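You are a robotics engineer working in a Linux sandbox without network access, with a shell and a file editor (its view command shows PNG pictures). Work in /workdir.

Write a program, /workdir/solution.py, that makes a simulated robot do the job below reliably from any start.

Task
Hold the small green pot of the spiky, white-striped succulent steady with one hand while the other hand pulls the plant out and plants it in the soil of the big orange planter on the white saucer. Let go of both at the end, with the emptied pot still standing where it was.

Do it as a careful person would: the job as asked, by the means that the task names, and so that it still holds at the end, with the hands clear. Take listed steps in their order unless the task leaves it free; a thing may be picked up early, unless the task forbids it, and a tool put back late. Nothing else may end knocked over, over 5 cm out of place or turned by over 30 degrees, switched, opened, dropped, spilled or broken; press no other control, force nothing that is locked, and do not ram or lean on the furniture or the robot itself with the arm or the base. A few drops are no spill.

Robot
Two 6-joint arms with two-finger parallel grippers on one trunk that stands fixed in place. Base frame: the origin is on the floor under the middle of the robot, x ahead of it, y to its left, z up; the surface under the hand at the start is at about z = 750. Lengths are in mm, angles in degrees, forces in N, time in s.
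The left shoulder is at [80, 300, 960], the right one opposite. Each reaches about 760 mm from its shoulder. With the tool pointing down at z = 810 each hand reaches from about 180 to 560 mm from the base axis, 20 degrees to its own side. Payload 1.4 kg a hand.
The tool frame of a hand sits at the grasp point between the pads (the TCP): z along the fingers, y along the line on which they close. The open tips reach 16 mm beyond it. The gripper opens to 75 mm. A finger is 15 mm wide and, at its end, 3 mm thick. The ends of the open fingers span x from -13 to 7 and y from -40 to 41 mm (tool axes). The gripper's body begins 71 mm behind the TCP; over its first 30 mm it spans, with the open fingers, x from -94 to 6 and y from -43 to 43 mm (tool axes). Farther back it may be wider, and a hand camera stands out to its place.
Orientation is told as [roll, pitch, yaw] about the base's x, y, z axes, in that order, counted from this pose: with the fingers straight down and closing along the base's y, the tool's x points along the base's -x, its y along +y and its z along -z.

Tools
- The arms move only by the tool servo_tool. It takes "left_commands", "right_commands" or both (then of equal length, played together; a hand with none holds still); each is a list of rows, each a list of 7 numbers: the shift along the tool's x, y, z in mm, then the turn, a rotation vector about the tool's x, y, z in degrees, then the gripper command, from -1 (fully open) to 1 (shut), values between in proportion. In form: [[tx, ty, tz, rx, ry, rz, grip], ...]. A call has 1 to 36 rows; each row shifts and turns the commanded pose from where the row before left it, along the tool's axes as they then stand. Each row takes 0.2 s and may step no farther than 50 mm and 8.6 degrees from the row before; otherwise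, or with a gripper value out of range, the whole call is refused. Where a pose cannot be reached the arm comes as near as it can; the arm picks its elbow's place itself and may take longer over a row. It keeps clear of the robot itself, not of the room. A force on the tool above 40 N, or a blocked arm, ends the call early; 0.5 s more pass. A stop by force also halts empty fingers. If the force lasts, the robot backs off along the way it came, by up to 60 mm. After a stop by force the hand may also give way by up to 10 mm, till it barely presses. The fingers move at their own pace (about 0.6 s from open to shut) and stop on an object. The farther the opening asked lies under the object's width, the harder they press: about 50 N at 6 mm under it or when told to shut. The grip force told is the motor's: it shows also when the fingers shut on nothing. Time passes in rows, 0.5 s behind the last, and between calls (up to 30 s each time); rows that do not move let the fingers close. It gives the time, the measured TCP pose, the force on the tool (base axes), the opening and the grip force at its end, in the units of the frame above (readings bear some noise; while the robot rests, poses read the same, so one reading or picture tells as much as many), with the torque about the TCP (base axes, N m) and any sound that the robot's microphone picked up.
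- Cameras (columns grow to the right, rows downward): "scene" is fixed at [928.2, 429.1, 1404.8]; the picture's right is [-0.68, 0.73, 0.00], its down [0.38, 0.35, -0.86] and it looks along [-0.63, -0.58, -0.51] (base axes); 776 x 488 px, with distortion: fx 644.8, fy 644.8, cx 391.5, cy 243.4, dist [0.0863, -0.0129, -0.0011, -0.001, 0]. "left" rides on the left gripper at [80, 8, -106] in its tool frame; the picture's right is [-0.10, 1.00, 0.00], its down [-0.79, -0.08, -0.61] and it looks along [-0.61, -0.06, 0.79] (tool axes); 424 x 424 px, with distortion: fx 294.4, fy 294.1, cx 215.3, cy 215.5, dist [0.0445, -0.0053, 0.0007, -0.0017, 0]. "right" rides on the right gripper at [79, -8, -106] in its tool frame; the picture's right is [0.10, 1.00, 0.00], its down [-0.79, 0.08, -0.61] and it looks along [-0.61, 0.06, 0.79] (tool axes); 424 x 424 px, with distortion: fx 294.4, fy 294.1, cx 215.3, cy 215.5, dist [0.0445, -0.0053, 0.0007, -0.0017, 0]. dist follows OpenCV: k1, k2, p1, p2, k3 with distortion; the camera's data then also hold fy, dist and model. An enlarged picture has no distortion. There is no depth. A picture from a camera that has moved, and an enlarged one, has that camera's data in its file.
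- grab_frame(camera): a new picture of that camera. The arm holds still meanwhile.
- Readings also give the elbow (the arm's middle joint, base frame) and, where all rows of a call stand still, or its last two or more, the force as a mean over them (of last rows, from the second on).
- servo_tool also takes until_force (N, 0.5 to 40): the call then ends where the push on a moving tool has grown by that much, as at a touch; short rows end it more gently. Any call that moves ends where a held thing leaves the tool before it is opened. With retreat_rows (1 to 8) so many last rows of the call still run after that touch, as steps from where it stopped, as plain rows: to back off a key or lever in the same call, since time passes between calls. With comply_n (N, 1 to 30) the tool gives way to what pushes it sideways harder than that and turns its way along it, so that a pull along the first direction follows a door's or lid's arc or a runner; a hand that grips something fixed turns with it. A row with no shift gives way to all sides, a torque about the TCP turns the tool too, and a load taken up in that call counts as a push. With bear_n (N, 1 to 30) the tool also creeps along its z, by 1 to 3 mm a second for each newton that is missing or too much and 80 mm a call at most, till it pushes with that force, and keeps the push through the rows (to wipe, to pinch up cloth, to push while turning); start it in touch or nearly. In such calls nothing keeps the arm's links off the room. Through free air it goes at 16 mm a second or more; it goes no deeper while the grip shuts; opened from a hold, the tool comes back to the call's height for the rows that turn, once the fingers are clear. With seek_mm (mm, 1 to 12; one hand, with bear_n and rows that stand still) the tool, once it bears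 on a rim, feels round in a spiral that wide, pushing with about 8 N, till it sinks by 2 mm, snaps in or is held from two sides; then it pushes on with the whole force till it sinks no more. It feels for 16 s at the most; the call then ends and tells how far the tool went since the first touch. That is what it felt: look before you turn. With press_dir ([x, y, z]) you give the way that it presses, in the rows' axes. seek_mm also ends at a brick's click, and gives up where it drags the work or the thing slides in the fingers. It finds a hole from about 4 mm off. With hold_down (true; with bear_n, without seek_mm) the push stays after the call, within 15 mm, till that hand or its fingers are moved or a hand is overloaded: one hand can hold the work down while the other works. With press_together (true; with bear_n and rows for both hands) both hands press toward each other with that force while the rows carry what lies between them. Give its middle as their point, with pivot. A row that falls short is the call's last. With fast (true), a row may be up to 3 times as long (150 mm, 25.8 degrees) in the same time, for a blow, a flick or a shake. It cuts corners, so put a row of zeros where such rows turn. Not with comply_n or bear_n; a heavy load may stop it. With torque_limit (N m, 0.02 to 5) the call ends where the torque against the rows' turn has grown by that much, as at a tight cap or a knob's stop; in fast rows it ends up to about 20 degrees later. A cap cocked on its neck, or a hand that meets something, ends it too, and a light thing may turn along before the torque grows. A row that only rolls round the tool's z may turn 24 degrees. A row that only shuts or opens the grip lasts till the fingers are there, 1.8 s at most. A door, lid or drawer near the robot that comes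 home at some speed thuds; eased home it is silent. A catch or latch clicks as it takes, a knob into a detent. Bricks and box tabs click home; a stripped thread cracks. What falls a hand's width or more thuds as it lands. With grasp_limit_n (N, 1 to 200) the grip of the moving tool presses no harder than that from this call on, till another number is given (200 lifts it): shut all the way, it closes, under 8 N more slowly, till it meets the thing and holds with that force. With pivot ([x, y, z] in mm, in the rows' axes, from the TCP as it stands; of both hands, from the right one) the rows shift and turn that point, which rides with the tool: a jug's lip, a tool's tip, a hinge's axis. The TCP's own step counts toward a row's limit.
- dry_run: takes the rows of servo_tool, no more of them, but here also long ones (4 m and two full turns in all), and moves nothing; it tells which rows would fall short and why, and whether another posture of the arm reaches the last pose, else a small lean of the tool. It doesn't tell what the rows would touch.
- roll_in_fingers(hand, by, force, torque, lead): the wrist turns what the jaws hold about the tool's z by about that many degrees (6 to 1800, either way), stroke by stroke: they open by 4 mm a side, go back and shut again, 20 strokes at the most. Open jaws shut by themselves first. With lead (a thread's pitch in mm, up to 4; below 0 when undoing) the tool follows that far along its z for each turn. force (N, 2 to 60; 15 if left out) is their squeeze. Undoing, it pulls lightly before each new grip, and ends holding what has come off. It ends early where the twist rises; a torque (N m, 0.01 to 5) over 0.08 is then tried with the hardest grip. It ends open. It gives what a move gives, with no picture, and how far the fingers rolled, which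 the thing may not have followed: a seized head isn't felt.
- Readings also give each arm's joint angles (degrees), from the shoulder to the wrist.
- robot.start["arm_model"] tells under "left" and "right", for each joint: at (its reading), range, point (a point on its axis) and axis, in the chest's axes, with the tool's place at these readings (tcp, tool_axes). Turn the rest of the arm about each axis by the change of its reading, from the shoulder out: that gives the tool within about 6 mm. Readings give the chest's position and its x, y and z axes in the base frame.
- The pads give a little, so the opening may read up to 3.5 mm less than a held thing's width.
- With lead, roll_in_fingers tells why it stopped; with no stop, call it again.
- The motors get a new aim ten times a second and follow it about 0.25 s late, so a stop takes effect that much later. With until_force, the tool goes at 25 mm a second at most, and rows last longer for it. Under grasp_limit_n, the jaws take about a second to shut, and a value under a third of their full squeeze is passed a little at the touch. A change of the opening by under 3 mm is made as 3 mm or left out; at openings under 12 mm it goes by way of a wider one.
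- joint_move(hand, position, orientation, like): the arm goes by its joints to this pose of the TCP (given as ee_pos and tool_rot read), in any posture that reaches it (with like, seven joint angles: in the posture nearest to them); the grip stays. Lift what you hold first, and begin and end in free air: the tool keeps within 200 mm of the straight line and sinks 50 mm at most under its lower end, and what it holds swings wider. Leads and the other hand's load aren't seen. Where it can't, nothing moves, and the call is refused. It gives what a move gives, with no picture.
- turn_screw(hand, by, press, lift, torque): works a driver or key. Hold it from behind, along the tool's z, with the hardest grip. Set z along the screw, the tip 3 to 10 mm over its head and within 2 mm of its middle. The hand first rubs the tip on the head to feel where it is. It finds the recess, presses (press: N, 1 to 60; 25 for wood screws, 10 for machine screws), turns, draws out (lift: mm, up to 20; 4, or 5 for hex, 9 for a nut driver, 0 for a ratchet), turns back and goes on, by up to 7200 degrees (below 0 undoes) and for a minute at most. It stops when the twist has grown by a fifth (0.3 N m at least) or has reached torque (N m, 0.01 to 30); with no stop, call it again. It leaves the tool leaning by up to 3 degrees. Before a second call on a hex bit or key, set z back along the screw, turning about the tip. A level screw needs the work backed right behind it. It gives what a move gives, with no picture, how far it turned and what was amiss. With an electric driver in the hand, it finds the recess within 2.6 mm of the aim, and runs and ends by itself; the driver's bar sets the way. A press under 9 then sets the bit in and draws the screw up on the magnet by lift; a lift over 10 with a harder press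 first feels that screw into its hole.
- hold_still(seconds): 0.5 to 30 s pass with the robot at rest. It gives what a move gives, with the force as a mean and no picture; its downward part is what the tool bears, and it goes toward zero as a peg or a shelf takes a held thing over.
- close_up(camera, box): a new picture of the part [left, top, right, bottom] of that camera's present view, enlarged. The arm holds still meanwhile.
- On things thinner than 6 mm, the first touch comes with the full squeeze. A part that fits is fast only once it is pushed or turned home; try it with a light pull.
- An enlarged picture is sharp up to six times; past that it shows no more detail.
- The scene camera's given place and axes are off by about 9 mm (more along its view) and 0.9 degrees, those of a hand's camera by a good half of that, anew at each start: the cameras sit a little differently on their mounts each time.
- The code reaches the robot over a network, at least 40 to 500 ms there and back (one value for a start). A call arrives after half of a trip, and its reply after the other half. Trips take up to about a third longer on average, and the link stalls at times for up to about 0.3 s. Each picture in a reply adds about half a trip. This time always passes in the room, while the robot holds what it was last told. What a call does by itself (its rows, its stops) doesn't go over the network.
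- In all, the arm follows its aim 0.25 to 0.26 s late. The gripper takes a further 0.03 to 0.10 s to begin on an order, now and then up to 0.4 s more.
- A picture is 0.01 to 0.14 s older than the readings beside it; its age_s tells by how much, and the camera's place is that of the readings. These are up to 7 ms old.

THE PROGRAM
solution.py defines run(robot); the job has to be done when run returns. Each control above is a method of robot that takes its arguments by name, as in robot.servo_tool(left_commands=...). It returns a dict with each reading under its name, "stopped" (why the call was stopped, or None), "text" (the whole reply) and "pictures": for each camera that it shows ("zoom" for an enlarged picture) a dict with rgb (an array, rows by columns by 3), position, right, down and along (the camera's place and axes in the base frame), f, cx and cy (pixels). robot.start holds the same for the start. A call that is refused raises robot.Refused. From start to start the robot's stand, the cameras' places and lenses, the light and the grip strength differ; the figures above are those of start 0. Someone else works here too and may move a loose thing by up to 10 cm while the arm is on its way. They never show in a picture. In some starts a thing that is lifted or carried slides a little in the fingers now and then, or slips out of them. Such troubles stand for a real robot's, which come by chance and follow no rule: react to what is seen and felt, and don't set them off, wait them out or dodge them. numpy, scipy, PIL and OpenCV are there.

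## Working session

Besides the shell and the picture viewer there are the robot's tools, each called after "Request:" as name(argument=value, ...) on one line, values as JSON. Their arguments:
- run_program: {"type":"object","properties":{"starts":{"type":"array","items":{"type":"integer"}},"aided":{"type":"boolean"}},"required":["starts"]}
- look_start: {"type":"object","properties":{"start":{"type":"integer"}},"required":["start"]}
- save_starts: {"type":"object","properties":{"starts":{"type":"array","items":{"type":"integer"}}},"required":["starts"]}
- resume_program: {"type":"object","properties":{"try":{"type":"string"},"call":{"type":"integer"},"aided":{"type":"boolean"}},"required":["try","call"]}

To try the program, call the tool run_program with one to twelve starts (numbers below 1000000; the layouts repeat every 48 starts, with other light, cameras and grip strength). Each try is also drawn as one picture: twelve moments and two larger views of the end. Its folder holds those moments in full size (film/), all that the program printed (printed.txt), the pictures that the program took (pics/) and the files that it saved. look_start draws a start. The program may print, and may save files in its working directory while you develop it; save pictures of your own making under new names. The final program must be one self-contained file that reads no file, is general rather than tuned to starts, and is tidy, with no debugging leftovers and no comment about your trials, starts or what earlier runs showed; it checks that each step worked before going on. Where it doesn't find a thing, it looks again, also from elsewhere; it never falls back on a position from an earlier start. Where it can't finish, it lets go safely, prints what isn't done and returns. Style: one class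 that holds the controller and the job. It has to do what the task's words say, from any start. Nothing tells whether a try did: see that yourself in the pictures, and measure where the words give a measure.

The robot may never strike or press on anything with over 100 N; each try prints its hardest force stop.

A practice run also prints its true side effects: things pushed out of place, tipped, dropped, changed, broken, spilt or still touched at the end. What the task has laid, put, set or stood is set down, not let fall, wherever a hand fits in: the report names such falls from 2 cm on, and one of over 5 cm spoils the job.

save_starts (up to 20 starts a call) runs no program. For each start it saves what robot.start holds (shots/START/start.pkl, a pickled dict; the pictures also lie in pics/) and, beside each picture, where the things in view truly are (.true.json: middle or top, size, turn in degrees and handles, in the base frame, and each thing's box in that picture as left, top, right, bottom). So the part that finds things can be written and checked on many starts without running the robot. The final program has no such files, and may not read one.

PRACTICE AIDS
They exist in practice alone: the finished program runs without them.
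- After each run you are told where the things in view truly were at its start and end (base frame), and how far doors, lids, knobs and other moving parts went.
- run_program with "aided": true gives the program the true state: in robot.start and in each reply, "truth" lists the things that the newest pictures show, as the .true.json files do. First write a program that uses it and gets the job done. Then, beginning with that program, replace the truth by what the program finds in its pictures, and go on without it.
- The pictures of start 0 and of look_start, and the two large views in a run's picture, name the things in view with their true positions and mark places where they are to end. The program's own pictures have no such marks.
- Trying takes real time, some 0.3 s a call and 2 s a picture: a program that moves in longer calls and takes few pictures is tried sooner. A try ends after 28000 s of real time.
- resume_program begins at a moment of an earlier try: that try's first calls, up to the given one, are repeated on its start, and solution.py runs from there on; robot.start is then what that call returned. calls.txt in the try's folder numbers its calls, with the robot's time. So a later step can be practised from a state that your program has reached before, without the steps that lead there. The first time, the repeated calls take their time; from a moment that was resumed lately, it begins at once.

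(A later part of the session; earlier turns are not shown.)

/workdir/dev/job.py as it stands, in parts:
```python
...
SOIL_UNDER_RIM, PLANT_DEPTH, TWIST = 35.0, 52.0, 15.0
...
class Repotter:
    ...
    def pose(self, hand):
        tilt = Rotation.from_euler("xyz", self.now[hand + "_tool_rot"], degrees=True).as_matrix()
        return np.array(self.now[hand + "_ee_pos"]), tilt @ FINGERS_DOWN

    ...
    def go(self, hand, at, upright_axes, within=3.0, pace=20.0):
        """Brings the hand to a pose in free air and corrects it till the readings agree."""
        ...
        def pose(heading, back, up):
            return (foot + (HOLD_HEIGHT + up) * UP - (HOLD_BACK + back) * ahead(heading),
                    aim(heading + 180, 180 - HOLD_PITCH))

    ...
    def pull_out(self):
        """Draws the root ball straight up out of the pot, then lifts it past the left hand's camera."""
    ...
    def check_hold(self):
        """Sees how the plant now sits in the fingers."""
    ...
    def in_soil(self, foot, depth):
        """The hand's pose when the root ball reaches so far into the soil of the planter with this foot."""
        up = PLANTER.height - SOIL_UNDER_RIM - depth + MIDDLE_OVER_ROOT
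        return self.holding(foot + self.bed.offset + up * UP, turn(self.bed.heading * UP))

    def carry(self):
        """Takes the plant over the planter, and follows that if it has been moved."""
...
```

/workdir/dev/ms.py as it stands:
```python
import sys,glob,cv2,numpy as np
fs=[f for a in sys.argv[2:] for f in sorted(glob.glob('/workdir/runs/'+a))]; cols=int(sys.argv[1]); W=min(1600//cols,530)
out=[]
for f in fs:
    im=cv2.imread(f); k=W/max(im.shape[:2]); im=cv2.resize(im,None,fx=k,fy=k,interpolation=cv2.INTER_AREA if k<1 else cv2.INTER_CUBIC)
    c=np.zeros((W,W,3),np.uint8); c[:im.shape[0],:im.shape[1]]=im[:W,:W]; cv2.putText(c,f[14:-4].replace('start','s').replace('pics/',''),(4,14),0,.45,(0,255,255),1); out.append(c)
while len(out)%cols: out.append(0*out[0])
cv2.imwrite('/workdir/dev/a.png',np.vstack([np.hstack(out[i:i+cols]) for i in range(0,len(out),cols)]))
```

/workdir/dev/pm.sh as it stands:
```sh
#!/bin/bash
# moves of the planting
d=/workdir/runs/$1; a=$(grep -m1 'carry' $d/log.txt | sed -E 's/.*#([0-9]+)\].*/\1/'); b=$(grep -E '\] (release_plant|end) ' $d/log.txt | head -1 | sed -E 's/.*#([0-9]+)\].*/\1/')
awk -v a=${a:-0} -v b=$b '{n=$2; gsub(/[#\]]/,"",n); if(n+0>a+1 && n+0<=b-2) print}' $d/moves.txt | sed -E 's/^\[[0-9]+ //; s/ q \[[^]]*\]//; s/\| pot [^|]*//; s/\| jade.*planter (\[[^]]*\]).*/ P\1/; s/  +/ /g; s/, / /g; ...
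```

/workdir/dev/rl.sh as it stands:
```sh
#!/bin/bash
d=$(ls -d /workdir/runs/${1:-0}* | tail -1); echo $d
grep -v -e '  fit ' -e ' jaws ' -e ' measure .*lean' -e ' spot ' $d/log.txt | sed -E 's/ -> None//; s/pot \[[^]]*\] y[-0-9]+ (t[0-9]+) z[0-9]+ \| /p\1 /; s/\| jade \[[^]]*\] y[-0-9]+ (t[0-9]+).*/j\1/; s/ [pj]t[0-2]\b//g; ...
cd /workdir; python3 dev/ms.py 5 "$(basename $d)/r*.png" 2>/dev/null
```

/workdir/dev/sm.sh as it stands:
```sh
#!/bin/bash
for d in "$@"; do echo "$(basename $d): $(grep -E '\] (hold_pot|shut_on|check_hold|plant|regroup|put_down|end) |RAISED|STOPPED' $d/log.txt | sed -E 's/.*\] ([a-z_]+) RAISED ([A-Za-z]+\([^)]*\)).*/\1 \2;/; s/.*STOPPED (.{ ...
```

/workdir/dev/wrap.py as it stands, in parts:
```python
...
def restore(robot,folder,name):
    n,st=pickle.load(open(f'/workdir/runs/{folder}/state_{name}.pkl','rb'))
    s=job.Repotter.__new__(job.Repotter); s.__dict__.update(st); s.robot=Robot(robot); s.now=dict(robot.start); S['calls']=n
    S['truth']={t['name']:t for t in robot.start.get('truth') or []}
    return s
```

```bash
cd /workdir; bash dev/sm.sh runs/062*; python3 dev/ps.py '062*'; bash dev/pm.sh 062_start1111; bash dev/rl.sh 062_start1111
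```

```text
062_start1111: STOP stopped in row 7 (right hand): the arm was blocked; survey_planter Trouble('the move was stopped in row 7 (right hand); hold_pot 75.00 t0 z753; shut_on 57.60 19 t1 z753; check_hold 57.60 19 t9 z1034; measure Trouble("the right hand doesn't see the orange planter"); measure Trouble("the right hand doesn't see the orange planter"); measure Trouble("the right hand doesn't see the orange planter"); measure Trouble("the right hand doesn't see the orange planter"); plant 57.20 19 t9 z778 jt4; end t5 z787 jt7; 
062_start505: hold_pot 75.00 t1 z753; shut_on 57.10 22 t3 z752; check_hold 57.10 22 t6 z997; measure Trouble("the right hand doesn't see the orange planter"); plant 57.00 22 t2 z788; end t5 z797; 
062_start707: hold_pot 74.80 t0 z753; shut_on 55.90 25 t2 z753; STOP stopped in row 4 (right hand): the held thing left; pull_out Trouble('the move was stopped in row 4 (right hand); regroup 75.00 t1 z754; shut_on 56.00 25 t2 z753; check_hold 55.90 25 t11 z1006; plant 55.00 25 t5 z793; end t8 z797; 
062_s1111 t 1 1 1 1 1 1 1 2 5 6 7 7 7 6 7 8 9 9 9 | end t5 z787 zmin 777 f/s/u -13 +7 -3 w 57.6>57.2 dz 59 off [15 -7] [30 -2] P [68  2]
062_s505 t 4 3 3 3 3 3 3 2 2 | end t5 z797 zmin 788 f/s/u -3 -3 -1 w 57.1>57.0 dz 67 off [24 -7] [30 -8] P [14 13]
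062_s707 t 3 3 4 4 5 5 5 5 | end t8 z797 zmin 793 f/s/u +0 -1 +0 w 55.1>55.0 dz 64 off [ 14 -19] [ 24 -18] P [3 0]
#82] r 1 p [639.1 -106.6 941.2] c-p [-1.6 -5.1 -1.5] rot [-0.1 0.5 0.6] F [-2.9 0.2 0.6] w 57.6  [628 -106 936] y-84 t1 z882 P[615 -99 815]
#83] r 6 p [641.7 -105.2 894.6] c-p [-4.6 -3.7 -5.7] rot [-0.1 0.6 0.3] F [0.6 1. 1.5] w 57.6  [630 -106 890] y-84 t1 z836 P[615 -99 815]
#84] r 1 p [640.2 -105.8 891.4] c-p [-5.1 -5.4 -6.7] rot [-0.3 1.1 0.2] F [-3.7 0.6 0.5] w 57.6  [629 -106 887] y-84 t1 z833 P[615 -99 815]
#85] r 1 p [640. -107.7 890.6] c-p [-5.7 -5.3 -7.8] rot [-0.5 1.7 0.1] F [-4.3 -0.8 1.9] w 57.6  [629 -108 886] y-84 t1 z832 P[615 -99 815]
#87] r 21 p [641.4 -106.7 877.6] c-p [-5.9 -5. -6.8] rot [-0.5 1.6 0.3] F [-7.9 -0.8 0.8] w 57.6  [630 -107 873] y-84 t1 z819 P[615 -99 815]
#89] r 21 p [643.7 -106.7 869.] c-p [-7. -3.8 -10.2] rot [-0.7 2.2 -0.] F [-7.4 -1.8 1.4] w 57.6  [633 -107 865] y-84 t1 z811 P[615 -99 815]
#91] r 21 p [646.6 -105.8 860.2] c-p [-8.2 -3.7 -13.4] rot [-0.9 2.6 0.3] F [-1.2 0.3 2.5] w 57.6  [635 -106 856] y-84 t1 z802 P[615 -99 815]
#93] r 23 p [651.5 -104. 852.8] c-p [-10.4 -4.3 -17.6] rot [-0.9 3.2 -0.1] F [-7.3 -0.9 3.1] w 57.6  [640 -105 849] y-84 t1 z795 P[615 -99 815]
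#94] r 23 p [657.5 -101.4 848.1] c-p [-11.6 -4.9 -20.3] rot [-1.2 3.6 0.] F [-8.7 -1.2 2.4] w 57.6  [645 -102 844] y-84 t2 z789 P[616 -99 815]
#95] r 23 p [665.2 -96.8 846.8] c-p [-13.2 -6.9 -23.7] rot [-1.4 4. -0.] F [-4.6 -0.6 3.1] w 57.4  [650 -100 841] y-85 t5 z785 P[619 -99 815]
#96] r 21 p [672.7 -94.1 845.6] c-p [-12.8 -5.4 -23.8] rot [-1.4 4.3 0.] F [-7.6 -0.6 3.5] w 57.4  [657 -97 840] y-85 t6 z783 P[624 -99 815]
#97] r 22 p [679.8 -90.5 844.7] c-p [-12.6 -6. -24.1] rot [-1.3 4.4 0.] F [-11.6 -1.9 2.7] w 57.4  [664 -95 839] y-85 t7 z782 P[632 -98 815]
#98] r 21 p [687.7 -88.5 844.1] c-p [-13.3 -4.6 -24.4] rot [-1. 4.4 0.3] F [-8.4 -1.2 3.5] w 57.4  [671 -92 838] y-85 t7 z780 P[640 -95 815]
#99] r 23 p [695.3 -86.2 844.5] c-p [-13.2 -4.5 -25.4] rot [-0.7 4.2 0.5] F [-9.6 -1.7 4.] w 57.4  [678 -91 838] y-85 t7 z781 P[647 -92 815]
#100] r 21 p [704.1 -84.6 845.3] c-p [-14.4 -3.8 -25.8] rot [-1. 4.5 0.8] F [-7.5 -1.1 3.6] w 57.4  [687 -89 839] y-86 t6 z782 P[657 -92 815]
#101] r 21 p [712.6 -84.4 846.5] c-p [-14.2 -2.1 -26.2] rot [-0.8 4. 0.6] F [8.8 1. 2.2] w 57.4  [695 -91 839] y-85 t7 z781 P[665 -93 815]
#102] r 21 p [719.6 -85.2 844.6] c-p [-12.8 -0.8 -23.1] rot [-0.8 3.7 1.4] F [-3.2 -0.6 2.6] w 57.2  [702 -91 840] y-86 t8 z782 P[671 -94 815]
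#103] r 21 p [723.9 -87.9 835.2] c-p [-10.1 1.3 -15.6] rot [-0.3 2.3 1.7] F [-10.5 -2.6 1.8] w 57.2  [708 -95 840] y-86 t9 z781 P[676 -98 815]
#104] r 21 p [725.7 -89.6 824.4] c-p [-7.7 0.7 -11.1] rot [-0.4 1.3 1.4] F [-2.8 -1.3 1.3] w 57.2  [714 -96 837] y-86 t9 z779 P[681 -99 815]
#105] r 21 p [729.9 -89.8 831.1] c-p [-10.1 -0.8 -17.8] rot [-1. 2.6 1.3] F [-4.6 -1.5 2.7] w 57.2  [714 -97 836] y-86 t9 z778 P[681 -100 815]
#106] r 5 p [737.8 -88.5 842.6] c-p [-7.9 -1.3 -11.5] rot [-0.7 2.6 0.5] F [-3.2 -1.1 0.9] w 57.2  [713 -97 835] y-86 t8 z777 P[681 -99 815]
#107] r 1 p [738.6 -87.4 847.7] c-p [-8.7 -2.4 -16.6] rot [-1.9 2.1 1.] F [0.8 0.8 2.1] w 68.0  [714 -99 844] y-89 t4 z788 P[684 -98 815]
#108] r 9 p [739.1 -87.7 856.4] c-p [-0.5 0.3 16.3] rot [0.1 -1.1 0.9] F [15.6 1.4 -3.7] w 74.8  [714 -100 844] y-90 t6 z787 P[683 -98 815]
#109] r 2 p [739.1 -88.5 868.8] c-p [-0.6 1.4 16.1] rot [0.1 -0.8 1.4] F [-2. -1.1 -1.9] w 75.0  [713 -100 843] y-90 t5 z787 P[683 -97 815]
#110] r 1 p [741.4 -88.1 882.4] c-p [-3.2 1.9 5.4] rot [-0.2 -0.1 1.3] F [-8.4 0.1 -0.3] w 75.0  [713 -100 843] y-90 t5 z787 P[683 -97 815]
#111] r 1 p [740.7 -85.6 883.9] c-p [-3.1 0.3 -3.3] rot [-0.4 0.9 1.] F [8.6 1.7 -0.3] w 75.0  [713 -99 843] y-90 t5 z787 P[683 -97 815]
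#112] r 1 p [741. -86.4 875.9] c-p [-3.6 0.2 -3.7] rot [-0.3 0.5 0.9] F [-10.8 -1.9 1.9] w 75.0  [713 -99 843] y-90 t5 z787 P[683 -97 815]
/workdir/runs/062_start1111
[0 #0] start plant [610 148 806] y-90 t0 z753
[4 #4] find_fingers left [-1.1 -3.5 9.1] 
[8 #8] find_fingers right [-3.4 5.8 7.7] 
[28 #17] STOPPED stopped in row 7 (right hand): the arm was blocked; the commanded pose is now the measured one
[28 #17] survey_planter RAISED Trouble('the move was stopped in row 7 (right hand): the arm was blocked') plant [610 148 806] y-90 t0 z753
[50 #31] survey_planter [626.1 -101.7 734.3] [5.9 -12.7 -0. ] 44.29 plant [610 148 806] y-90 t0 z753
[82 #46] hold_pot 75.00 plant [609 147 806] y-89 t0 z753
[118 #68] shut_on 57.60 19 [-6.4 -0. -10.2] R[0.1 -0.2 -0.1] plant [613 148 807] y-88 t1 z753
[135 #76] pull_out 57.60 19 [-6.4 -0. -10.2] R[0.1 -0.2 -0.1] plant [622 94 1065] y-88 t6 z1008
[135 #77] rosette 41 0.73 [-0. -1. 15.] -6
[135 #77] check_hold 57.60 19 [-20.6 -0. -15.1] R[-0.9 -0.2 -0.1] plant [618 91 1093] y-88 t9 z1034
[141 #80] carry 57.60 19 [-20.6 -0. -15.1] R[-0.9 -0.2 -0.1] plant [626 -104 1028] y-84 t3 z973
[153 #86] measure RAISED Trouble("the right hand doesn't see the orange planter") plant [629 -108 886] y-84 t1 z832
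[159 #88] measure RAISED Trouble("the right hand doesn't see the orange planter") plant [630 -107 873] y-84 t1 z819
[165 #90] measure RAISED Trouble("the right hand doesn't see the orange planter") plant [633 -107 865] y-84 t1 z811
[171 #92] measure RAISED Trouble("the right hand doesn't see the orange planter") plant [635 -106 856] y-84 t1 z802
[246 #105] plant 57.20 19 [-20.6 -0. -15.1] R[-0.9 -0.2 -0.1] plant [714 -97 836] y-86 t9 z778 jt4
[266 #114] release_plant 75.00 plant [712 -99 843] y-90 t5 z787 jt7
[277 #117] release_pot 75.00 plant [713 -99 843] y-90 t5 z787 jt7
[296 #135] check_result 75.00 plant [713 -99 843] y-90 t5 z787 jt7
[296 #135] end plant [713 -99 843] y-90 t5 z787 jt7
```

```bash
cd /workdir; d=runs/062_start1111; sed -n 1,60p $d/log.txt | cut -c1-220; grep -E '#(1[0-9]|2[0-9]|3[01])\]' $d/moves.txt | cut -c1-200; ls $d; cat dev/wrap.py
```

```text
[0 #0] start pot [610, 150, 779] y-90 t0 z750 | plant [610, 148, 806] y-90 t0 z753 | jade [572, -51, 841] y-90 t0 z757 | planter [615, -99, 815] y-90 t0 z754
[1 #1] jaws left -> 25.70 
[4 #3] jaws left -> 75.00 
[4 #4] find_fingers left -> None [-1.1 -3.5  9.1] 
[6 #5] jaws right -> 26.40 
[8 #7] jaws right -> 75.00 
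[8 #8] find_fingers right -> None [-3.4  5.8  7.7] 
[8 #10]     fit 1 pot 0.86 [620.7 136.8 740.5] R[-0.8 -0.  -0.8]
[8 #10] spot scene pot -> ([618.6 129.  750. ] -0.82) 
[8 #12]     fit 2 planter 0.59 [ 620.5 -118.9  758.8] R[-0.5 -0.5  2.8]
[8 #12] spot scene planter -> ([ 621.6 -116.3  754. ] 2.80) 
[21 #15]     fit 3 planter 0.53 [577.2 -94.9 697.7] R[4.5 7.4 3. ]
[21 #15]     fit 4 planter 0.46 [589.8 -92.2 683.5] R[4.  5.  3.3]
[21 #15]     fit 5 planter 0.76 [ 560.7 -106.9  714.6] R[ 0.5 10.4  1.1]
[21 #15]     fit 6 planter 0.13 [ 601.3 -123.7  771.6] R[-4.   7.2 -1.2]
[21 #15] measure right planter -> ([ 611.1 -109.   721.1] 1.15) lean R[ 0.4 10.4  0. ] 
[28 #17] STOPPED stopped in row 7 (right hand): the arm was blocked; the commanded pose is now the measured one
[28 #17] survey_planter RAISED Trouble('the move was stopped in row 7 (right hand): the arm was blocked') pot [610, 150, 779] y-90 t0 z750 | plant [610, 148, 806] y-90 t0 z753 | jade [572, -51, 841] y-90 t0 z757 | plante
[28 #19]     fit 7 planter 0.48 [ 622.2 -117.3  756.7] R[-0.2 -1.   4.8]
[28 #19] spot scene planter -> ([ 622.9 -115.8  754. ] 4.85) 
[36 #22]     fit 8 planter 0.56 [ 576.4 -101.1  728.4] R[ 1.6  7.7 -0.8]
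[36 #22]     fit 9 planter 0.56 [ 576.5 -101.2  728.4] R[ 1.6  7.6 -0.8]
[36 #22]     fit 10 planter 0.56 [ 576.4 -101.1  728.4] R[ 1.6  7.6 -0.7]
[36 #22]     fit 11 planter 0.55 [ 576.6 -101.   728.2] R[ 1.3  7.6 -5.6]
[36 #22] measure right planter -> ([ 613.3 -109.   732.2] -0.82) lean R[1.6 7.7 0. ] 
[44 #27]     fit 12 planter 0.50 [ 588.7 -113.5  733.7] R[2.4 7.8 0.3]
[44 #27]     fit 13 planter 0.49 [ 588.1 -113.8  734.1] R[ 2.1  8.  -1.4]
[44 #27]     fit 14 planter 0.65 [ 599.  -102.6  730. ] R[1.7 6.8 4.9]
[44 #27]     fit 15 planter 0.71 [604.1 -98.8 728.1] R[1.  6.1 2.7]
[44 #27] measure right planter -> ([ 626.1 -101.7  734.3] 2.67) lean R[0.8 6.2 0. ] 
[50 #31]     fit 16 planter 0.51 [ 622.2 -117.7  757.2] R[-0.3 -1.1  5. ]
[50 #31] spot scene planter -> ([ 622.9 -116.   754. ] 5.01) 
[50 #31] survey_planter -> None [ 626.1 -101.7  734.3] [  5.9 -12.7  -0. ] 44.29 pot [610, 150, 779] y-90 t0 z750 | plant [610, 148, 806] y-90 t0 z753 | jade [572, -51, 841] y-90 t0 z757 | planter [615, -99, 815] y-90 t0
[61 #35]     fit 17 pot 0.72 [611.1 147.  744.5] R[ 1.  -1.2 -0. ]
[61 #35]     fit 18 pot 0.73 [611.1 147.1 744.5] R[ 1.  -1.2 -0. ]
[61 #35]     fit 19 pot 0.72 [611.1 147.  744.4] R[ 1.  -1.2 -0. ]
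[61 #35]     fit 20 pot 0.16 [624.5 129.4 742.6] R[  4.  -10.   -4.2]
[61 #35] measure left pot -> ([608.2 144.7 746. ] -0.05) lean R[ 1.  -1.2  0. ] 
[66 #38]     fit 21 pot 0.68 [610.4 145.6 744.5] R[ 0.9 -1.5 -0.2]
[66 #38]     fit 22 pot 0.68 [610.4 145.6 744.5] R[ 0.9 -1.5 -0.2]
[66 #38]     fit 23 pot 0.68 [610.4 145.6 744.5] R[ 0.9 -1.5 -0.2]
[66 #38]     fit 24 pot 0.68 [610.4 145.7 744.6] R[ 0.9 -1.5 -0.2]
[66 #38] measure left pot -> ([608.3 144.4 745.6] -0.23) lean R[ 0.9 -1.5  0. ] 
[72 #42]     fit 25 pot 0.84 [609.3 144.5 745.2] R[ 0.6 -1.4 -0.1]
[72 #42]     fit 26 pot 0.84 [609.3 144.5 745.2] R[ 0.6 -1.4 -0.1]
[72 #42]     fit 27 pot 0.84 [609.3 144.5 745.2] R[ 0.6 -1.4 -0.1]
[72 #42]     fit 28 pot 0.84 [609.3 144.5 745.2] R[ 0.6 -1.4 -0.1]
[72 #42] measure left pot -> ([608.1 143.9 745.8] -0.12) lean R[ 0.6 -1.4  0. ] 
[82 #46] jaws left -> 46.00 
[82 #46] hold_pot -> None 75.00 pot [609, 149, 779] y-89 t0 z750 | plant [609, 147, 806] y-89 t0 z753 | jade [572, -51, 841] y-90 t0 z757 | planter [615, -99, 815] y-90 t0 z754
[92 #53]     fit 29 pot 0.67 [612.9 136.8 725.9] R[-1.1  6.   2.3]
[92 #53]     fit 30 pot 0.67 [613.  136.9 725.9] R[-1.   5.9  2.3]
[92 #53]     fit 31 pot 0.67 [612.9 136.8 725.9] R[-1.1  6.   2.3]
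[92 #53]     fit 32 pot 0.21 [558.6 121.3 768.9] R[ 3.2  4.6 12.3]
[92 #53] measure right pot -> ([629.9 140.2 735.5] 2.32) lean R[-1.2  5.9  0. ] 
[100 #58]     fit 33 pot 0.79 [623.5 142.4 728. ] R[-0.9  5.   4.2]
[100 #58]     fit 34 pot 0.79 [623.6 142.5 728. ] R[-0.9  5.   4.1]
[100 #58]     fit 35 pot 0.79 [623.6 142.4 728. ] R[-0.9  5.   4.2]
[100 #58]     fit 36 pot 0.79 [623.5 142.4 728. ] R[-0.9  5.   4.4]
[100 #58] measure right pot -> ([631.3 144.2 732.7] 4.18) lean R[-1.1  5.   0. ] 
[18 #13] r 8 p [ 399.6 -300.3  996.7] c-p [0.4 0.5 3.3] rot [-0.1 -0.5 -0. ] F [-2.4 -0.4 -2.1] q [-0.3 25.9  0.  68.9 85.4 89.3 -0.3] w 75.0 | pot [610, 150, 779] y-90 t0 z750 | plant [610, 148, 806]
[21 #14] r 10 p [ 547.8 -175.9  994.7] c-p [3.  4.1 5.3] rot [ 0.6 -1.3  0.7] F [5.9 0.6 2.6] q [ 12.9  50.1   0.   29.3  79.   80.2 -22.5] w 75.0 | pot [610, 150, 779] y-90 t0 z750 | plant [610, 148,
[28 #17] r 7 p [ 530.7 -137.8  946.2] c-p [0. 0. 0.] rot [0. 0. 0.] F [-4.3 -1.5 -1.8] q [ 17.6  16.2   0.  108.9   0.6  86.4   2.6] w 75.0 | pot [610, 150, 779] y-90 t0 z750 | plant [610, 148, 806] y
[33 #20] r 4 p [ 535.1 -136.9 1000.5] c-p [-4.4 -0.9 -0.5] rot [-0.   0.1 -0. ] F [-0.4 -0.9 -3.3] q [17.5 14.   0.  99.  12.6 86.4  2.5] w 75.0 | pot [610, 150, 779] y-90 t0 z750 | plant [610, 148, 8
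[36 #21] r 6 p [ 552.7 -169.9 1006.1] c-p [-0.7 -1.5 -6.1] rot [ 0.  -0.3  0. ] F [-9.7 -1.8 -4.3] q [ 10.2  43.4   0.   40.9  69.2  70.6 -20.7] w 75.0 | pot [610, 150, 779] y-90 t0 z750 | plant [610,
[41 #24] r 5 p [ 549.9 -152.9  969.7] c-p [-2.9 -0.8  1.5] rot [ 0.4 -0.5  0.1] F [ 2.7  1.6 -0.8] q [ 10.1  18.    0.  103.5   2.4  67.1  -8.2] w 75.0 | pot [610, 150, 779] y-90 t0 z750 | plant [610,
[42 #25] r 2 p [ 552.9 -151.8  946.4] c-p [ -5.9  -1.9 -15.2] rot [ 0.1  1.3 -0.1] F [-0.1  0.1  2.7] q [ 10.2  19.9   0.  108.   -5.8  67.2  -8.1] w 75.0 | pot [610, 150, 779] y-90 t0 z750 | plant [6
[44 #26] r 2 p [ 550.  -152.3  935.9] c-p [ -5.9  -2.5 -16.1] rot [-0.1  1.5  0. ] F [-1.3 -0.2  3. ] q [ 10.1  20.4   0.  109.7  -7.7  67.1  -7.8] w 75.0 | pot [610, 150, 779] y-90 t0 z750 | plant [6
[50 #29] r 6 p [ 517.6 -174.4 1055.9] c-p [-3.7 -1.7 -0.9] rot [-0.4  0.2  0. ] F [ 0.1 -0.1 -1.5] q [ 10.4  12.2   0.   85.3  34.7  71.9 -15.4] w 75.0 | pot [610, 150, 779] y-90 t0 z750 | plant [610,
calls.txt
f01.pkl
f02.pkl
f03.pkl
f04.pkl
f05.pkl
f06.pkl
f07.pkl
f08.pkl
f09.pkl
f10.pkl
f11.pkl
f12.pkl
f13.pkl
f14.pkl
f15.pkl
f16.pkl
f17.pkl
f18.pkl
f19.pkl
f20.pkl
f21.pkl
f22.pkl
f23.pkl
f24.pkl
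f25.pkl
f26.pkl
f27.pkl
f28.pkl
f29.pkl
f30.pkl
f31.pkl
f32.pkl
f33.pkl
f34.pkl
f35.pkl
f36.pkl
f37.pkl
f38.pkl
f39.pkl
f40.pkl
f42.pkl
f43.pkl
f44.pkl
f45.pkl
f46.pkl
f47.pkl
f48.pkl
f49.pkl
f50.pkl
f51.pkl
f52.pkl
f53.pkl
f54.pkl
f55.pkl
f56.pkl
f57.pkl
f58.pkl
f59.pkl
film
film.png
log.txt
m01.png
m02.png
m03.png
m04.png
m05.png
m06.png
m07.png
m08.png
m09.png
m10.png
m11.png
m12.png
m13.png
m14.png
m15.png
m16.png
m17.png
m18.png
m19.png
m20.png
m21.png
m22.png
m23.png
m24.png
m25.png
m26.png
m27.png
m28.png
m29.png
m30.png
m31.png
m32.png
m33.png
m34.png
m35.png
m36.png
m37.png
m38.png
m39.png
m40.png
m42.png
m43.png
m44.png
m45.png
m46.png
m47.png
m48.png
m49.png
m50.png
m51.png
m52.png
m53.png
m54.png
m55.png
m56.png
m57.png
m58.png
m59.png
moves.txt
pics
printed.txt
r41.pkl
r41.png
solution.py
state_105.pkl
state_114.pkl
state_117.pkl
state_135.pkl
state_31.pkl
state_46.pkl
state_68.pkl
state_76.pkl
state_77.pkl
state_80.pkl
state_carry.pkl
state_check_hold.pkl
state_check_result.pkl
state_hold_pot.pkl
state_plant.pkl
state_pull_out.pkl
state_release_plant.pkl
state_release_pot.pkl
state_shut_on.pkl
state_survey_planter.pkl
"""dev wrapper: logs the job's steps"""
import pickle, numpy as np, cv2, importlib, traceback, time
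import job
np.set_printoptions(precision=1,suppress=True,linewidth=250)
POTN,PLN,PTN,JN,SN='zebra haworthia nursery pot','zebra haworthia','terracotta-coloured planter','jade crassula','white saucer'
S={'n':0,'calls':0,'time':0,'truth':{}}
def fmt(x):
    if isinstance(x,(float,np.floating)): return f'{x:.2f}'
    if isinstance(x,tuple): return '('+' '.join(fmt(y) for y in x)+')'
    if isinstance(x,np.ndarray) and x.shape==(3,3): return 'R'+str(job.turn_of(x))
    if hasattr(x,'corners'): return x.name.split()[-1]
    if hasattr(x,'lens'): return 'view'
    return str(x)
def log(*a):
    with open('log.txt','a') as f: print(f"[{S['time']:.0f} #{S['calls']}]",*map(fmt,a),file=f)
def truth():
    out=[]
    for n,k in ((POTN,'pot'),(PLN,'plant'),(JN,'jade'),(PTN,'planter')):
        t=S['truth'].get(n)
        if t: out.append(f"{k} {[int(c) for c in t['centre']]} y{t['yaw']:.0f} t{t['tilt']} z{t['foot_top_z'][0]:.0f}")
    return ' | '.join(out)
class Robot:
    def __init__(s,r): s.r=r; s.start=r.start; s.Refused=r.Refused
    def __getattr__(s,k):
        f=getattr(s.r,k)
        def g(**kw):
            S['calls']+=1; r=f(**kw); S['time']=r.get('time',S['time'])
            if r.get('truth'): S['truth'].update({t['name']:t for t in r['truth']})
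            if r.get('stopped'): log('STOPPED',r['stopped'])
            elif k=='servo_tool':
                extra=[l for l in r['text'].splitlines() if l.split(':')[0].strip() not in r and l.strip()]
                if extra: log('TEXT',extra)
            return r
        return g
_fit=job.fit
def fit(view,shape,foot,axes,give,*a):
    r=_fit(view,shape,foot,axes,give,*a); S['n']+=1
    pickle.dump(dict(view={k:(np.float16(v) if k=='rgb' else v) for k,v in vars(view).items()},shape=shape.name,foot=foot,axes=axes,give=give,out=r,truth=dict(S['truth']),now=S.get('now')),open(f"f{S['n']:02d}.pkl",'wb'))
    im=np.uint8(view.rgb[:,:,::-1]).copy()
    p,_=job.outline(view,shape,r[1],r[2])
    for u in job.project(view,r[1]+p@r[2].T): cv2.circle(im,tuple(np.round(np.clip(u,-1e4,1e4)).astype(int)),1,(0,255,255),-1)
    cv2.putText(im,f'{r[0]:.2f}',(5,40),0,.7,(255,255,255),2); cv2.imwrite(f"m{S['n']:02d}.png",im)
    log('    fit',S['n'],shape,r[0],r[1],r[2]); return r
job.fit=fit
def logged(name,show_truth=False,after=None):
    f=getattr(job.Repotter,name)
    def g(s,*a,**k):
        S['now']={k:v for k,v in s.now.items() if k not in('pictures','text','arm_model','truth')}
        try: r=f(s,*a,**k)
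        except Exception as e:
            log(name,'RAISED',repr(e),truth()); raise
        if show_truth is True and name!='rim_height': pickle.dump((S['calls'],{k:v for k,v in vars(s).items() if k not in('robot','now')}),open(f'state_{name}.pkl','wb')); __import__('shutil').copy(f'state_{name}.pkl',f"state_{S['calls']}.pkl")
        log(name,*[x for x in a if isinstance(x,str) or hasattr(x,'corners')],'->',r,*(after(s,*a) if after else ()),truth() if show_truth else ''); return r
    setattr(job.Repotter,name,g)
have=lambda n:hasattr(job.Repotter,n)
logged('find_fingers',after=lambda s,h:(s.mount[h],))
logged('spot'); logged('measure',after=lambda s,h,*a:('lean',s.lean[h]))
logged('jaws')
for n in ('hold_pot','shut_on','pull_out','check_hold','carry','plant','release_plant','release_pot','regroup','put_down','pick_up','check_result'): logged(n,True,lambda s,*a:(s.width('right'),*((s.held.pitch,s.held.middle,job.aim(0,s.held.pitch)@s.held.axes) if s.held else ())))
logged('find_fallen','t')
logged('plan_grasp'); logged('size_up','t')
_fr=job.Repotter.find_rosette
def fr(s,middle,axes,reach,most,hidden=()):
    look=s.look; keep=[]
    s.look=lambda *a:(keep.append(look(*a)),keep[-1])[1]
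    try: r=_fr(s,middle,axes,reach,most,hidden)
    finally: del s.look
    v=keep[0]; S['n']+=1
    pickle.dump(dict(view={k:(np.float16(x) if k=='rgb' else x) for k,x in vars(v).items()},now={k:s.now[k] for k in('right_ee_pos','right_tool_rot')},lean=s.lean['right'],args=(middle,axes,reach,most,hidden),out=r,truth=dict(S['truth'])),open(f"r{S['n']:02d}.pkl",'wb'))
    im=np.uint8(v.rgb[:,:,::-1]).copy(); A=axes@job.turn([r[2],0,0])
    pts=np.array([r[1]+u*A[:,2]+t*A[:,1] for u,t in((-85,0),(-33,0),(2,30),(20,0),(2,-30),(-33,0))])
    cv2.polylines(im,[np.int32(np.clip(s.seen(v,pts),-1e4,1e4))],False,(0,255,255),1)
    cv2.putText(im,f'{r[0]:.2f} {r[2]}',(5,40),0,.7,(255,255,255),2); cv2.imwrite(f"r{S['n']:02d}.png",im)
    log('    rosette',S['n'],r[0],axes.T@(r[1]-middle),r[2]); return r
job.Repotter.find_rosette=fr
logged('survey_planter',True,lambda s:(s.bed.foot,s.bed.offset,s.bed.heading))
def run(robot):
    S['truth']={t['name']:t for t in robot.start.get('truth') or []}; log('start',truth())
    job.run(Robot(robot)); log('end',truth())
_play=job.Repotter.play
def play(s,hand,steps,**o):
    try: return _play(s,hand,steps,**o)
    finally:
        p,r=s.pose(hand); c,cr=s.command[hand]
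        with open('moves.txt','a') as f: print(f"[{S['time']:.0f} #{S['calls']}]",hand[0],len(steps),'p',p,'c-p',c-p,'rot',job.turn_of(cr@r.T),'F',np.array(s.now[hand+'_force']),'q',np.array(s.now[hand+'_joint angles']),'w',s.width(hand),'|',truth(),file=f)
job.Repotter.play=play

def restore(robot,folder,name):
    n,st=pickle.load(open(f'/workdir/runs/{folder}/state_{name}.pkl','rb'))
    s=job.Repotter.__new__(job.Repotter); s.__dict__.update(st); s.robot=Robot(robot); s.now=dict(robot.start); S['calls']=n
    S['truth']={t['name']:t for t in robot.start.get('truth') or []}
    return s
```

```bash
cd /workdir; d=runs/062_start1111; grep -E '#(6[0-9]|7[0-9]|8[0-3])\]' $d/moves.txt | sed -E 's/ q \[[^]]*\]//; s/\| pot [^|]*//; s/\| jade.*//' | cut -c1-200; bash dev/pm.sh 062_start505; bash dev/rl.sh 062_start505;  python3 dev/ms.py 3 "062_start*/r*.png"
```

```text
[106 #60] r 2 p [613.5 127.9 824.2] c-p [ -9.1  -3.7 -22.9] rot [-1.2  1.4 -0.1] F [0.8 0.5 0.9] w 75.0 | plant [611, 146, 806] y-89 t1 z753 
[108 #61] r 1 p [611.7 126.4 818.1] c-p [-10.   -3.5 -23.2] rot [-1.   1.3  0. ] F [-1.2 -0.7  2.5] w 75.0 | plant [611, 146, 806] y-89 t1 z753 
[112 #64] r 6 p [638.2 148.  817.9] c-p [-3.1  1.5 -1.3] rot [ 1.1 -1.1 -0.1] F [ 0.7 -0.2 -0.5] w 75.0 | plant [612, 148, 807] y-89 t0 z753 
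[113 #65] r 1 p [644.1 153.7 836.5] c-p [-10.4  -2.3 -20.8] rot [-1.   1.8 -0. ] F [ 2.   2.6 -0.2] w 75.0 | plant [612, 148, 806] y-89 t0 z753 
[115 #66] r 2 p [636.9 150.6 822.7] c-p [ -8.7  -1.4 -21.9] rot [-1.   1.9 -0.2] F [-5.6 -4.5  1.1] w 75.0 | plant [612, 148, 806] y-89 t0 z753 
[116 #67] r 1 p [637.2 151.3 818.2] c-p [ -9.2  -2.  -22. ] rot [-0.9  1.7  0.1] F [-7.5 -6.4  1.9] w 75.0 | plant [612, 148, 806] y-89 t0 z753 
[118 #68] r 1 p [635.3 153.2 812.2] c-p [ -7.3  -3.9 -16. ] rot [-0.5  1.3 -0.3] F [-5.4 -4.6  2.8] w 57.6 | plant [613, 148, 807] y-88 t1 z753 
[120 #69] r 4 p [635.7 152.  813.2] c-p [-7.7 -2.7 -2. ] rot [-0.3  1.1 -0.2] F [ 4.8  3.4 -2.2] w 57.6 | plant [612, 147, 807] y-88 t1 z753 
[122 #70] r 4 p [632.2 149.4 816.8] c-p [-4.7  0.6  9.4] rot [ 0.6 -0.1 -0. ] F [-5.9 -5.3 -1.9] w 57.6 | plant [610, 144, 810] y-88 t1 z756 
[124 #71] r 4 p [631.9 149.6 830.9] c-p [-3.3  2.3 10.3] rot [ 1.  -0.7  0.2] F [ 0.1 -0.6 -2.6] w 57.6 | plant [610, 145, 824] y-88 t1 z770 
[125 #72] r 4 p [633.1 152.2 849.7] c-p [-3.1  1.5  6.5] rot [ 0.9 -0.7  0.3] F [ 1.8  1.7 -1.9] w 57.6 | plant [612, 148, 842] y-88 t0 z789 
[127 #73] r 4 p [635.  153.9 867.1] c-p [-4.5 -0.4  4.1] rot [ 0.7 -0.6  0.4] F [ 8.   6.8 -2.3] w 57.6 | plant [612, 149, 859] y-88 t1 z806 
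[129 #74] r 4 p [633.7 152.3 867.8] c-p [-2.9  0.8 16.2] rot [ 1.2 -1.4  0.3] F [ 3.8  2.1 -2.5] w 57.6 | plant [610, 148, 864] y-88 t1 z810 
[131 #75] r 4 p [633.8 153.2 894.5] c-p [-2.9 -0.3  1.8] rot [ 0.7 -0.8  0.2] F [-0.3 -0.7 -1.1] w 57.6 | plant [609, 147, 886] y-88 t1 z832 
[135 #76] r 17 p [ 635.3   86.2 1018.5] c-p [ 0.  -3.4 36.2] rot [ 2.1 -3.2  0.3] F [ 6.2  4.2 -0.6] w 57.6 | plant [622, 94, 1065] y-88 t6 z1008 
[141 #78] r 16 p [ 635.  -106.3 1024.9] c-p [ 2.1 -2.6 30.1] rot [ 0.6 -2.7  0.6] F [-3.2  0.1 -5. ] w 57.6 | plant [600, -110, 968] y-85 t11 z910 
[147 #81] r 12 p [ 638.5 -104.5  942.6] c-p [-1.4 -4.4 -1.7] rot [-0.2  0.2  0.5] F [ 1.1 -0.2  1.7] w 57.6 | plant [627, -104, 938] y-84 t1 z883 
[148 #82] r 1 p [ 639.1 -106.6  941.2] c-p [-1.6 -5.1 -1.5] rot [-0.1  0.5  0.6] F [-2.9  0.2  0.6] w 57.6 | plant [628, -106, 936] y-84 t1 z882 
[151 #83] r 6 p [ 641.7 -105.2  894.6] c-p [-4.6 -3.7 -5.7] rot [-0.1  0.6  0.3] F [0.6 1.  1.5] w 57.6 | plant [630, -106, 890] y-84 t1 z836 
#75] r 6 p [650.8 -98.9 914.3] c-p [1.7 -0.5 -3.9] rot [0.1 -0.3 0.4] F [0.5 0.1 1.2] w 57.1  [639 -106 903] y-74 t4 z847 P[615 -99 815]
#76] r 1 p [651.2 -98.9 909.2] c-p [1.6 -1.2 -1.7] rot [0.2 -0.7 0.7] F [0.3 -0.3 0.8] w 57.1  [639 -106 898] y-74 t4 z842 P[615 -99 815]
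#78] r 22 p [649.8 -96.6 897.1] c-p [2.3 -1.6 -1.6] rot [0.1 -0.1 0.5] F [-6.4 -1.5 0.1] w 57.1  [638 -104 885] y-74 t3 z830 P[615 -99 815]
#80] r 21 p [652.9 -97.1 888.1] c-p [-0.9 -2.2 -4.6] rot [-0.4 0.5 0.3] F [-12. 0.3 0.8] w 57.1  [641 -104 877] y-74 t3 z821 P[615 -99 815]
#82] r 21 p [654.8 -96. 879.4] c-p [-2.8 -3.3 -7.9] rot [-0.5 1.1 0.3] F [-2.4 0.2 -0.2] w 57.0  [643 -104 868] y-74 t3 z813 P[615 -99 815]
#83] r 21 p [655.9 -95. 871.1] c-p [-3.9 -4.7 -11.6] rot [-0.6 1.5 0.3] F [-7.9 -0.6 0.9] w 57.0  [645 -103 860] y-74 t3 z805 P[615 -99 815]
#84] r 23 p [657.7 -94.1 863.3] c-p [-5.6 -5.5 -15.8] rot [-0.7 1.8 -0.1] F [-8.8 -0.4 1.8] w 57.0  [647 -102 852] y-74 t3 z797 P[615 -99 815]
#85] r 21 p [659.4 -92.7 858.4] c-p [-6.1 -5.5 -19.8] rot [-1. 2.4 -0.] F [-3. -0.4 2.9] w 57.0  [648 -101 847] y-74 t3 z792 P[615 -99 815]
#86] r 21 p [662.5 -91. 855.4] c-p [-7.6 -5.6 -20.8] rot [-0.7 3. 0.] F [-9.2 -0.8 2.] w 57.0  [651 -99 844] y-74 t2 z789 P[619 -99 815]
#87] r 21 p [666. -88.1 854.4] c-p [-8.4 -6.4 -20.8] rot [-0.6 3.3 0.2] F [-11. -1.1 3.4] w 57.0  [655 -97 843] y-75 t2 z788 P[623 -99 815]
#88] r 5 p [667.2 -86.3 857.8] c-p [-1.2 -1.8 -3.4] rot [-0.2 0.1 -0.2] F [-3.6 -0.8 0.5] w 57.0  [656 -97 846] y-75 t3 z790 P[623 -99 815]
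#89] r 1 p [666.2 -84.5 860.5] c-p [-0.2 -3.6 -6.1] rot [-0.8 -0.1 -0.4] F [-2.1 -0.8 1.7] w 75.0  [660 -93 853] y-85 t4 z797 P[629 -86 815]
#90] r 7 p [665.5 -83.9 871.2] c-p [0.7 -0.6 14.3] rot [0.2 -1.1 0.2] F [-0.3 -0.6 -2.1] w 75.0  [660 -93 853] y-85 t4 z797 P[629 -86 815]
/workdir/runs/062_start505
[0 #0] start plant [610 148 806] y-90 t0 z753
[3 #4] find_fingers left [-2.6 3.8 11.2] 
[7 #8] find_fingers right [-4.5 8.1 7.3] 
[31 #23] survey_planter [640.6 -92.2 740.3] [10.4 -9.4 -0. ] 54.69 plant [610 148 806] y-90 t0 z753
[61 #40] hold_pot 75.00 plant [609 147 807] y-88 t1 z753
[92 #63] shut_on 57.10 22 [-7.2 0. -5.9] R[-0.1 -0.3 0.1] plant [611 145 807] y-88 t3 z752
[105 #69] pull_out 57.10 22 [-7.2 0. -5.9] R[-0.1 -0.3 0.1] plant [619 82 1055] y-88 t6 z997
[105 #70] rosette 36 0.71 [0. -1. -0.] -3
[105 #70] check_hold 57.10 22 [-7.2 -0. -5.9] R[-0.1 -0.3 0.1] plant [620 83 1054] y-88 t6 z997
[110 #73] carry 57.10 22 [-7.2 -0. -5.9] R[-0.1 -0.3 0.1] plant [639 -106 1040] y-74 t3 z984
[131 #81] measure RAISED Trouble("the right hand doesn't see the orange planter") plant [642 -104 877] y-74 t3 z822
[163 #87] plant 57.00 22 [-7.2 -0. -5.9] R[-0.1 -0.3 0.1] plant [655 -97 843] y-75 t2 z788
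[173 #92] release_plant 75.00 plant [659 -94 853] y-85 t4 z798
[182 #95] release_pot 75.00 plant [659 -94 853] y-84 t5 z797
[201 #113] check_result 75.00 plant [659 -94 853] y-84 t5 z797
[201 #113] end plant [659 -94 853] y-84 t5 z797
```

View /workdir/dev/a.png

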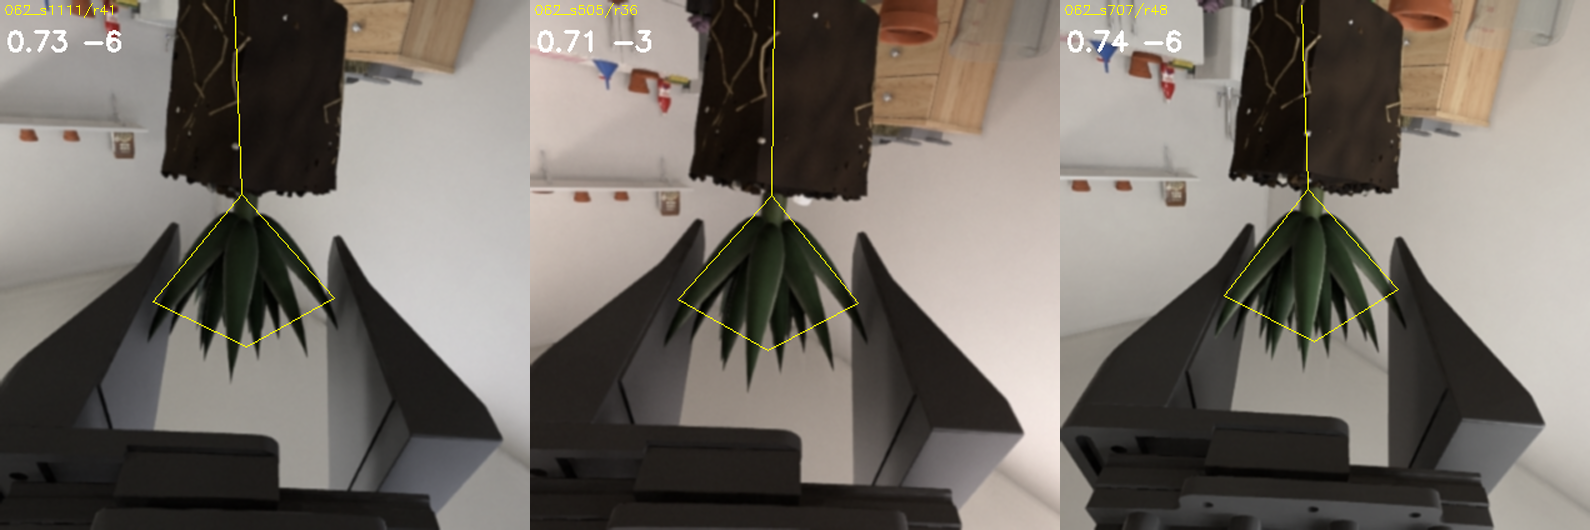

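```bash
cd /workdir; grep -l blocked runs/0[3-6]*/log.txt runs/0[3-6]*/printed.txt 2>/dev/null | head -30; d=runs/062_start1111; grep -E '#(1[3-7]|6[0-9]|7[0-9]|8[0-3])\]' $d/moves.txt | sed -E 's/ rot \[[^]]*\] F \[[^]]*\]//; s/\| pot .*//' | cut -c1-200; sed -n 14,20p $d/calls.txt | cut -c1-200; cat dev/exp14.py | head -40
```

```text
runs/062_start1111/log.txt
runs/061_start1111/printed.txt
runs/062_start1111/printed.txt
[18 #13] r 8 p [ 399.6 -300.3  996.7] c-p [0.4 0.5 3.3] q [-0.3 25.9  0.  68.9 85.4 89.3 -0.3] w 75.0 
[21 #14] r 10 p [ 547.8 -175.9  994.7] c-p [3.  4.1 5.3] q [ 12.9  50.1   0.   29.3  79.   80.2 -22.5] w 75.0 
[28 #17] r 7 p [ 530.7 -137.8  946.2] c-p [0. 0. 0.] q [ 17.6  16.2   0.  108.9   0.6  86.4   2.6] w 75.0 
[106 #60] r 2 p [613.5 127.9 824.2] c-p [ -9.1  -3.7 -22.9] q [ 36.7  67.9   0.   59.9 -15.2  86.    0.9] w 75.0 
[108 #61] r 1 p [611.7 126.4 818.1] c-p [-10.   -3.5 -23.2] q [ 36.7  68.2   0.   60.1 -15.   86.2   0.8] w 75.0 
[112 #64] r 6 p [638.2 148.  817.9] c-p [-3.1  1.5 -1.3] q [36.9 83.   0.  28.5  3.3 86.4  0.8] w 75.0 
[113 #65] r 1 p [644.1 153.7 836.5] c-p [-10.4  -2.3 -20.8] q [37.  81.   0.  31.9 -2.5 86.4  0.8] w 75.0 
[115 #66] r 2 p [636.9 150.6 822.7] c-p [ -8.7  -1.4 -21.9] q [37.1 79.5  0.  36.8 -4.3 86.5  0.9] w 75.0 
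[116 #67] r 1 p [637.2 151.3 818.2] c-p [ -9.2  -2.  -22. ] q [37.2 81.5  0.  33.  -1.4 86.8  1.1] w 75.0 
[118 #68] r 1 p [635.3 153.2 812.2] c-p [ -7.3  -3.9 -16. ] q [37.4 82.6  0.  31.8 -0.8 86.8  1. ] w 57.6 
[120 #69] r 4 p [635.7 152.  813.2] c-p [-7.7 -2.7 -2. ] q [37.3 82.7  0.  31.   0.2 86.7  1. ] w 57.6 
[122 #70] r 4 p [632.2 149.4 816.8] c-p [-4.7  0.6  9.4] q [37.3 80.8  0.  32.8  1.5 86.8  1.1] w 57.6 
[124 #71] r 4 p [631.9 149.6 830.9] c-p [-3.3  2.3 10.3] q [37.4 78.9  0.  33.7  2.4 86.9  1.2] w 57.6 
[125 #72] r 4 p [633.1 152.2 849.7] c-p [-3.1  1.5  6.5] q [37.5 77.8  0.  32.3  3.9 86.9  1.2] w 57.6 
[127 #73] r 4 p [635.  153.9 867.1] c-p [-4.5 -0.4  4.1] q [37.5 77.9  0.  28.8  6.8 86.9  1.2] w 57.6 
[129 #74] r 4 p [633.7 152.3 867.8] c-p [-2.9  0.8 16.2] q [37.4 77.9  0.  27.6  9.  86.5  1.1] w 57.6 
[131 #75] r 4 p [633.8 153.2 894.5] c-p [-2.9 -0.3  1.8] q [37.5 75.3  0.  28.2  9.6 86.6  1.1] w 57.6 
[135 #76] r 17 p [ 635.3   86.2 1018.5] c-p [ 0.  -3.4 36.2] q [32.1 64.9  0.  18.3 32.  82.3 -0.8] w 57.6 
[141 #78] r 16 p [ 635.  -106.3 1024.9] c-p [ 2.1 -2.6 30.1] q [10.8 37.8  0.  65.1 17.3 58.  -9.1] w 57.6 
[147 #81] r 12 p [ 638.5 -104.5  942.6] c-p [-1.4 -4.4 -1.7] q [10.9 40.5  0.  81.8 -5.1 57.8 -9. ] w 57.6 
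[148 #82] r 1 p [ 639.1 -106.6  941.2] c-p [-1.6 -5.1 -1.5] q [10.6 40.6  0.  81.9 -5.2 57.5 -9.4] w 57.6 
[151 #83] r 6 p [ 641.7 -105.2  894.6] c-p [-4.6 -3.7 -5.7] q [ 10.7  45.3   0.   85.2 -13.5  57.6  -9.4] w 57.6 
14 21.2 s servo_tool
15 21.6 s grab_frame
16 24.9 s grab_frame
17 28.3 s servo_tool
18 28.7 s grab_frame
19 30.3 s close_up
20 33.3 s servo_tool
import wrap as W,job,numpy as np
from job import *
def run(robot):
    P=eval(open('/workdir/dev/params.txt').read())
    s=W.restore(robot,P['folder'],'check_hold'); print(P)
    try:
        h=P['topple']; place=at_height(s.free_place()+P.get('shift',(0,0,0)),TABLE_Z+MIDDLE_OVER_ROOT+P.get('up',8))
        at,hand=s.holding(place,turn(P.get('tip',28)*ahead(h+90))@turn(P.get('face',20)*UP))
        s.follow('right',[(at_height(at,950),s.command['right'][1]),(at_height(at,890),hand)],12); s.go('right',at,hand,4,10)
        s.held=None; s.jaws('right',OPEN); s.follow('right',[(at+90*UP,hand)],15); s.regroup()
        if P.get('full'): s.persist(s.transplant,s.regroup,times=2); s.release_plant(); s.release_pot(); s.check_result()
        else: s.take_plant(); s.check_hold()
    except Trouble as t: print('TROUBLE',t); s.let_go()
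    W.log('end',W.truth())
```

```bash
cd /workdir; cat > dev/exp18.py <<'EOF'
import wrap as W,job,numpy as np
from job import *
def run(robot):
    s=W.restore(robot,'062_start1111','shut_on')
    def poll(tag):
        for i in range(4):
            r=robot.hold_still(seconds=0.5); s.now.update(r)
            print(tag,'%.1f'%r['time'],np.array(r['right_ee_pos']),np.array(r['right_joint angles']))
    follow=s.follow
    def f(hand,poses,pace=25.):
        t=s.now['time']; follow(hand,poses,pace)
        print('move %.1f>%.1f'%(t,s.now['time']),s.pose(hand)[0],'cmd',s.command[hand][0],np.array(s.now['right_joint angles']))
        if pace>5: poll('  ')
    s.follow=f
    s.pull_out(); s.check_hold(); s.carry()
    r=robot.grab_frame(camera='right'); print([k for k in r], r['pictures']['right'].keys())
    s.go("right", *s.in_soil(s.bed.foot, -SOIL_UNDER_RIM - 25), 4, 10)
EOF
cat > solution.py <<'EOF'
import sys; sys.path.insert(0,'/workdir/dev')
from exp18 import run
EOF
```

```text
(no output)
```

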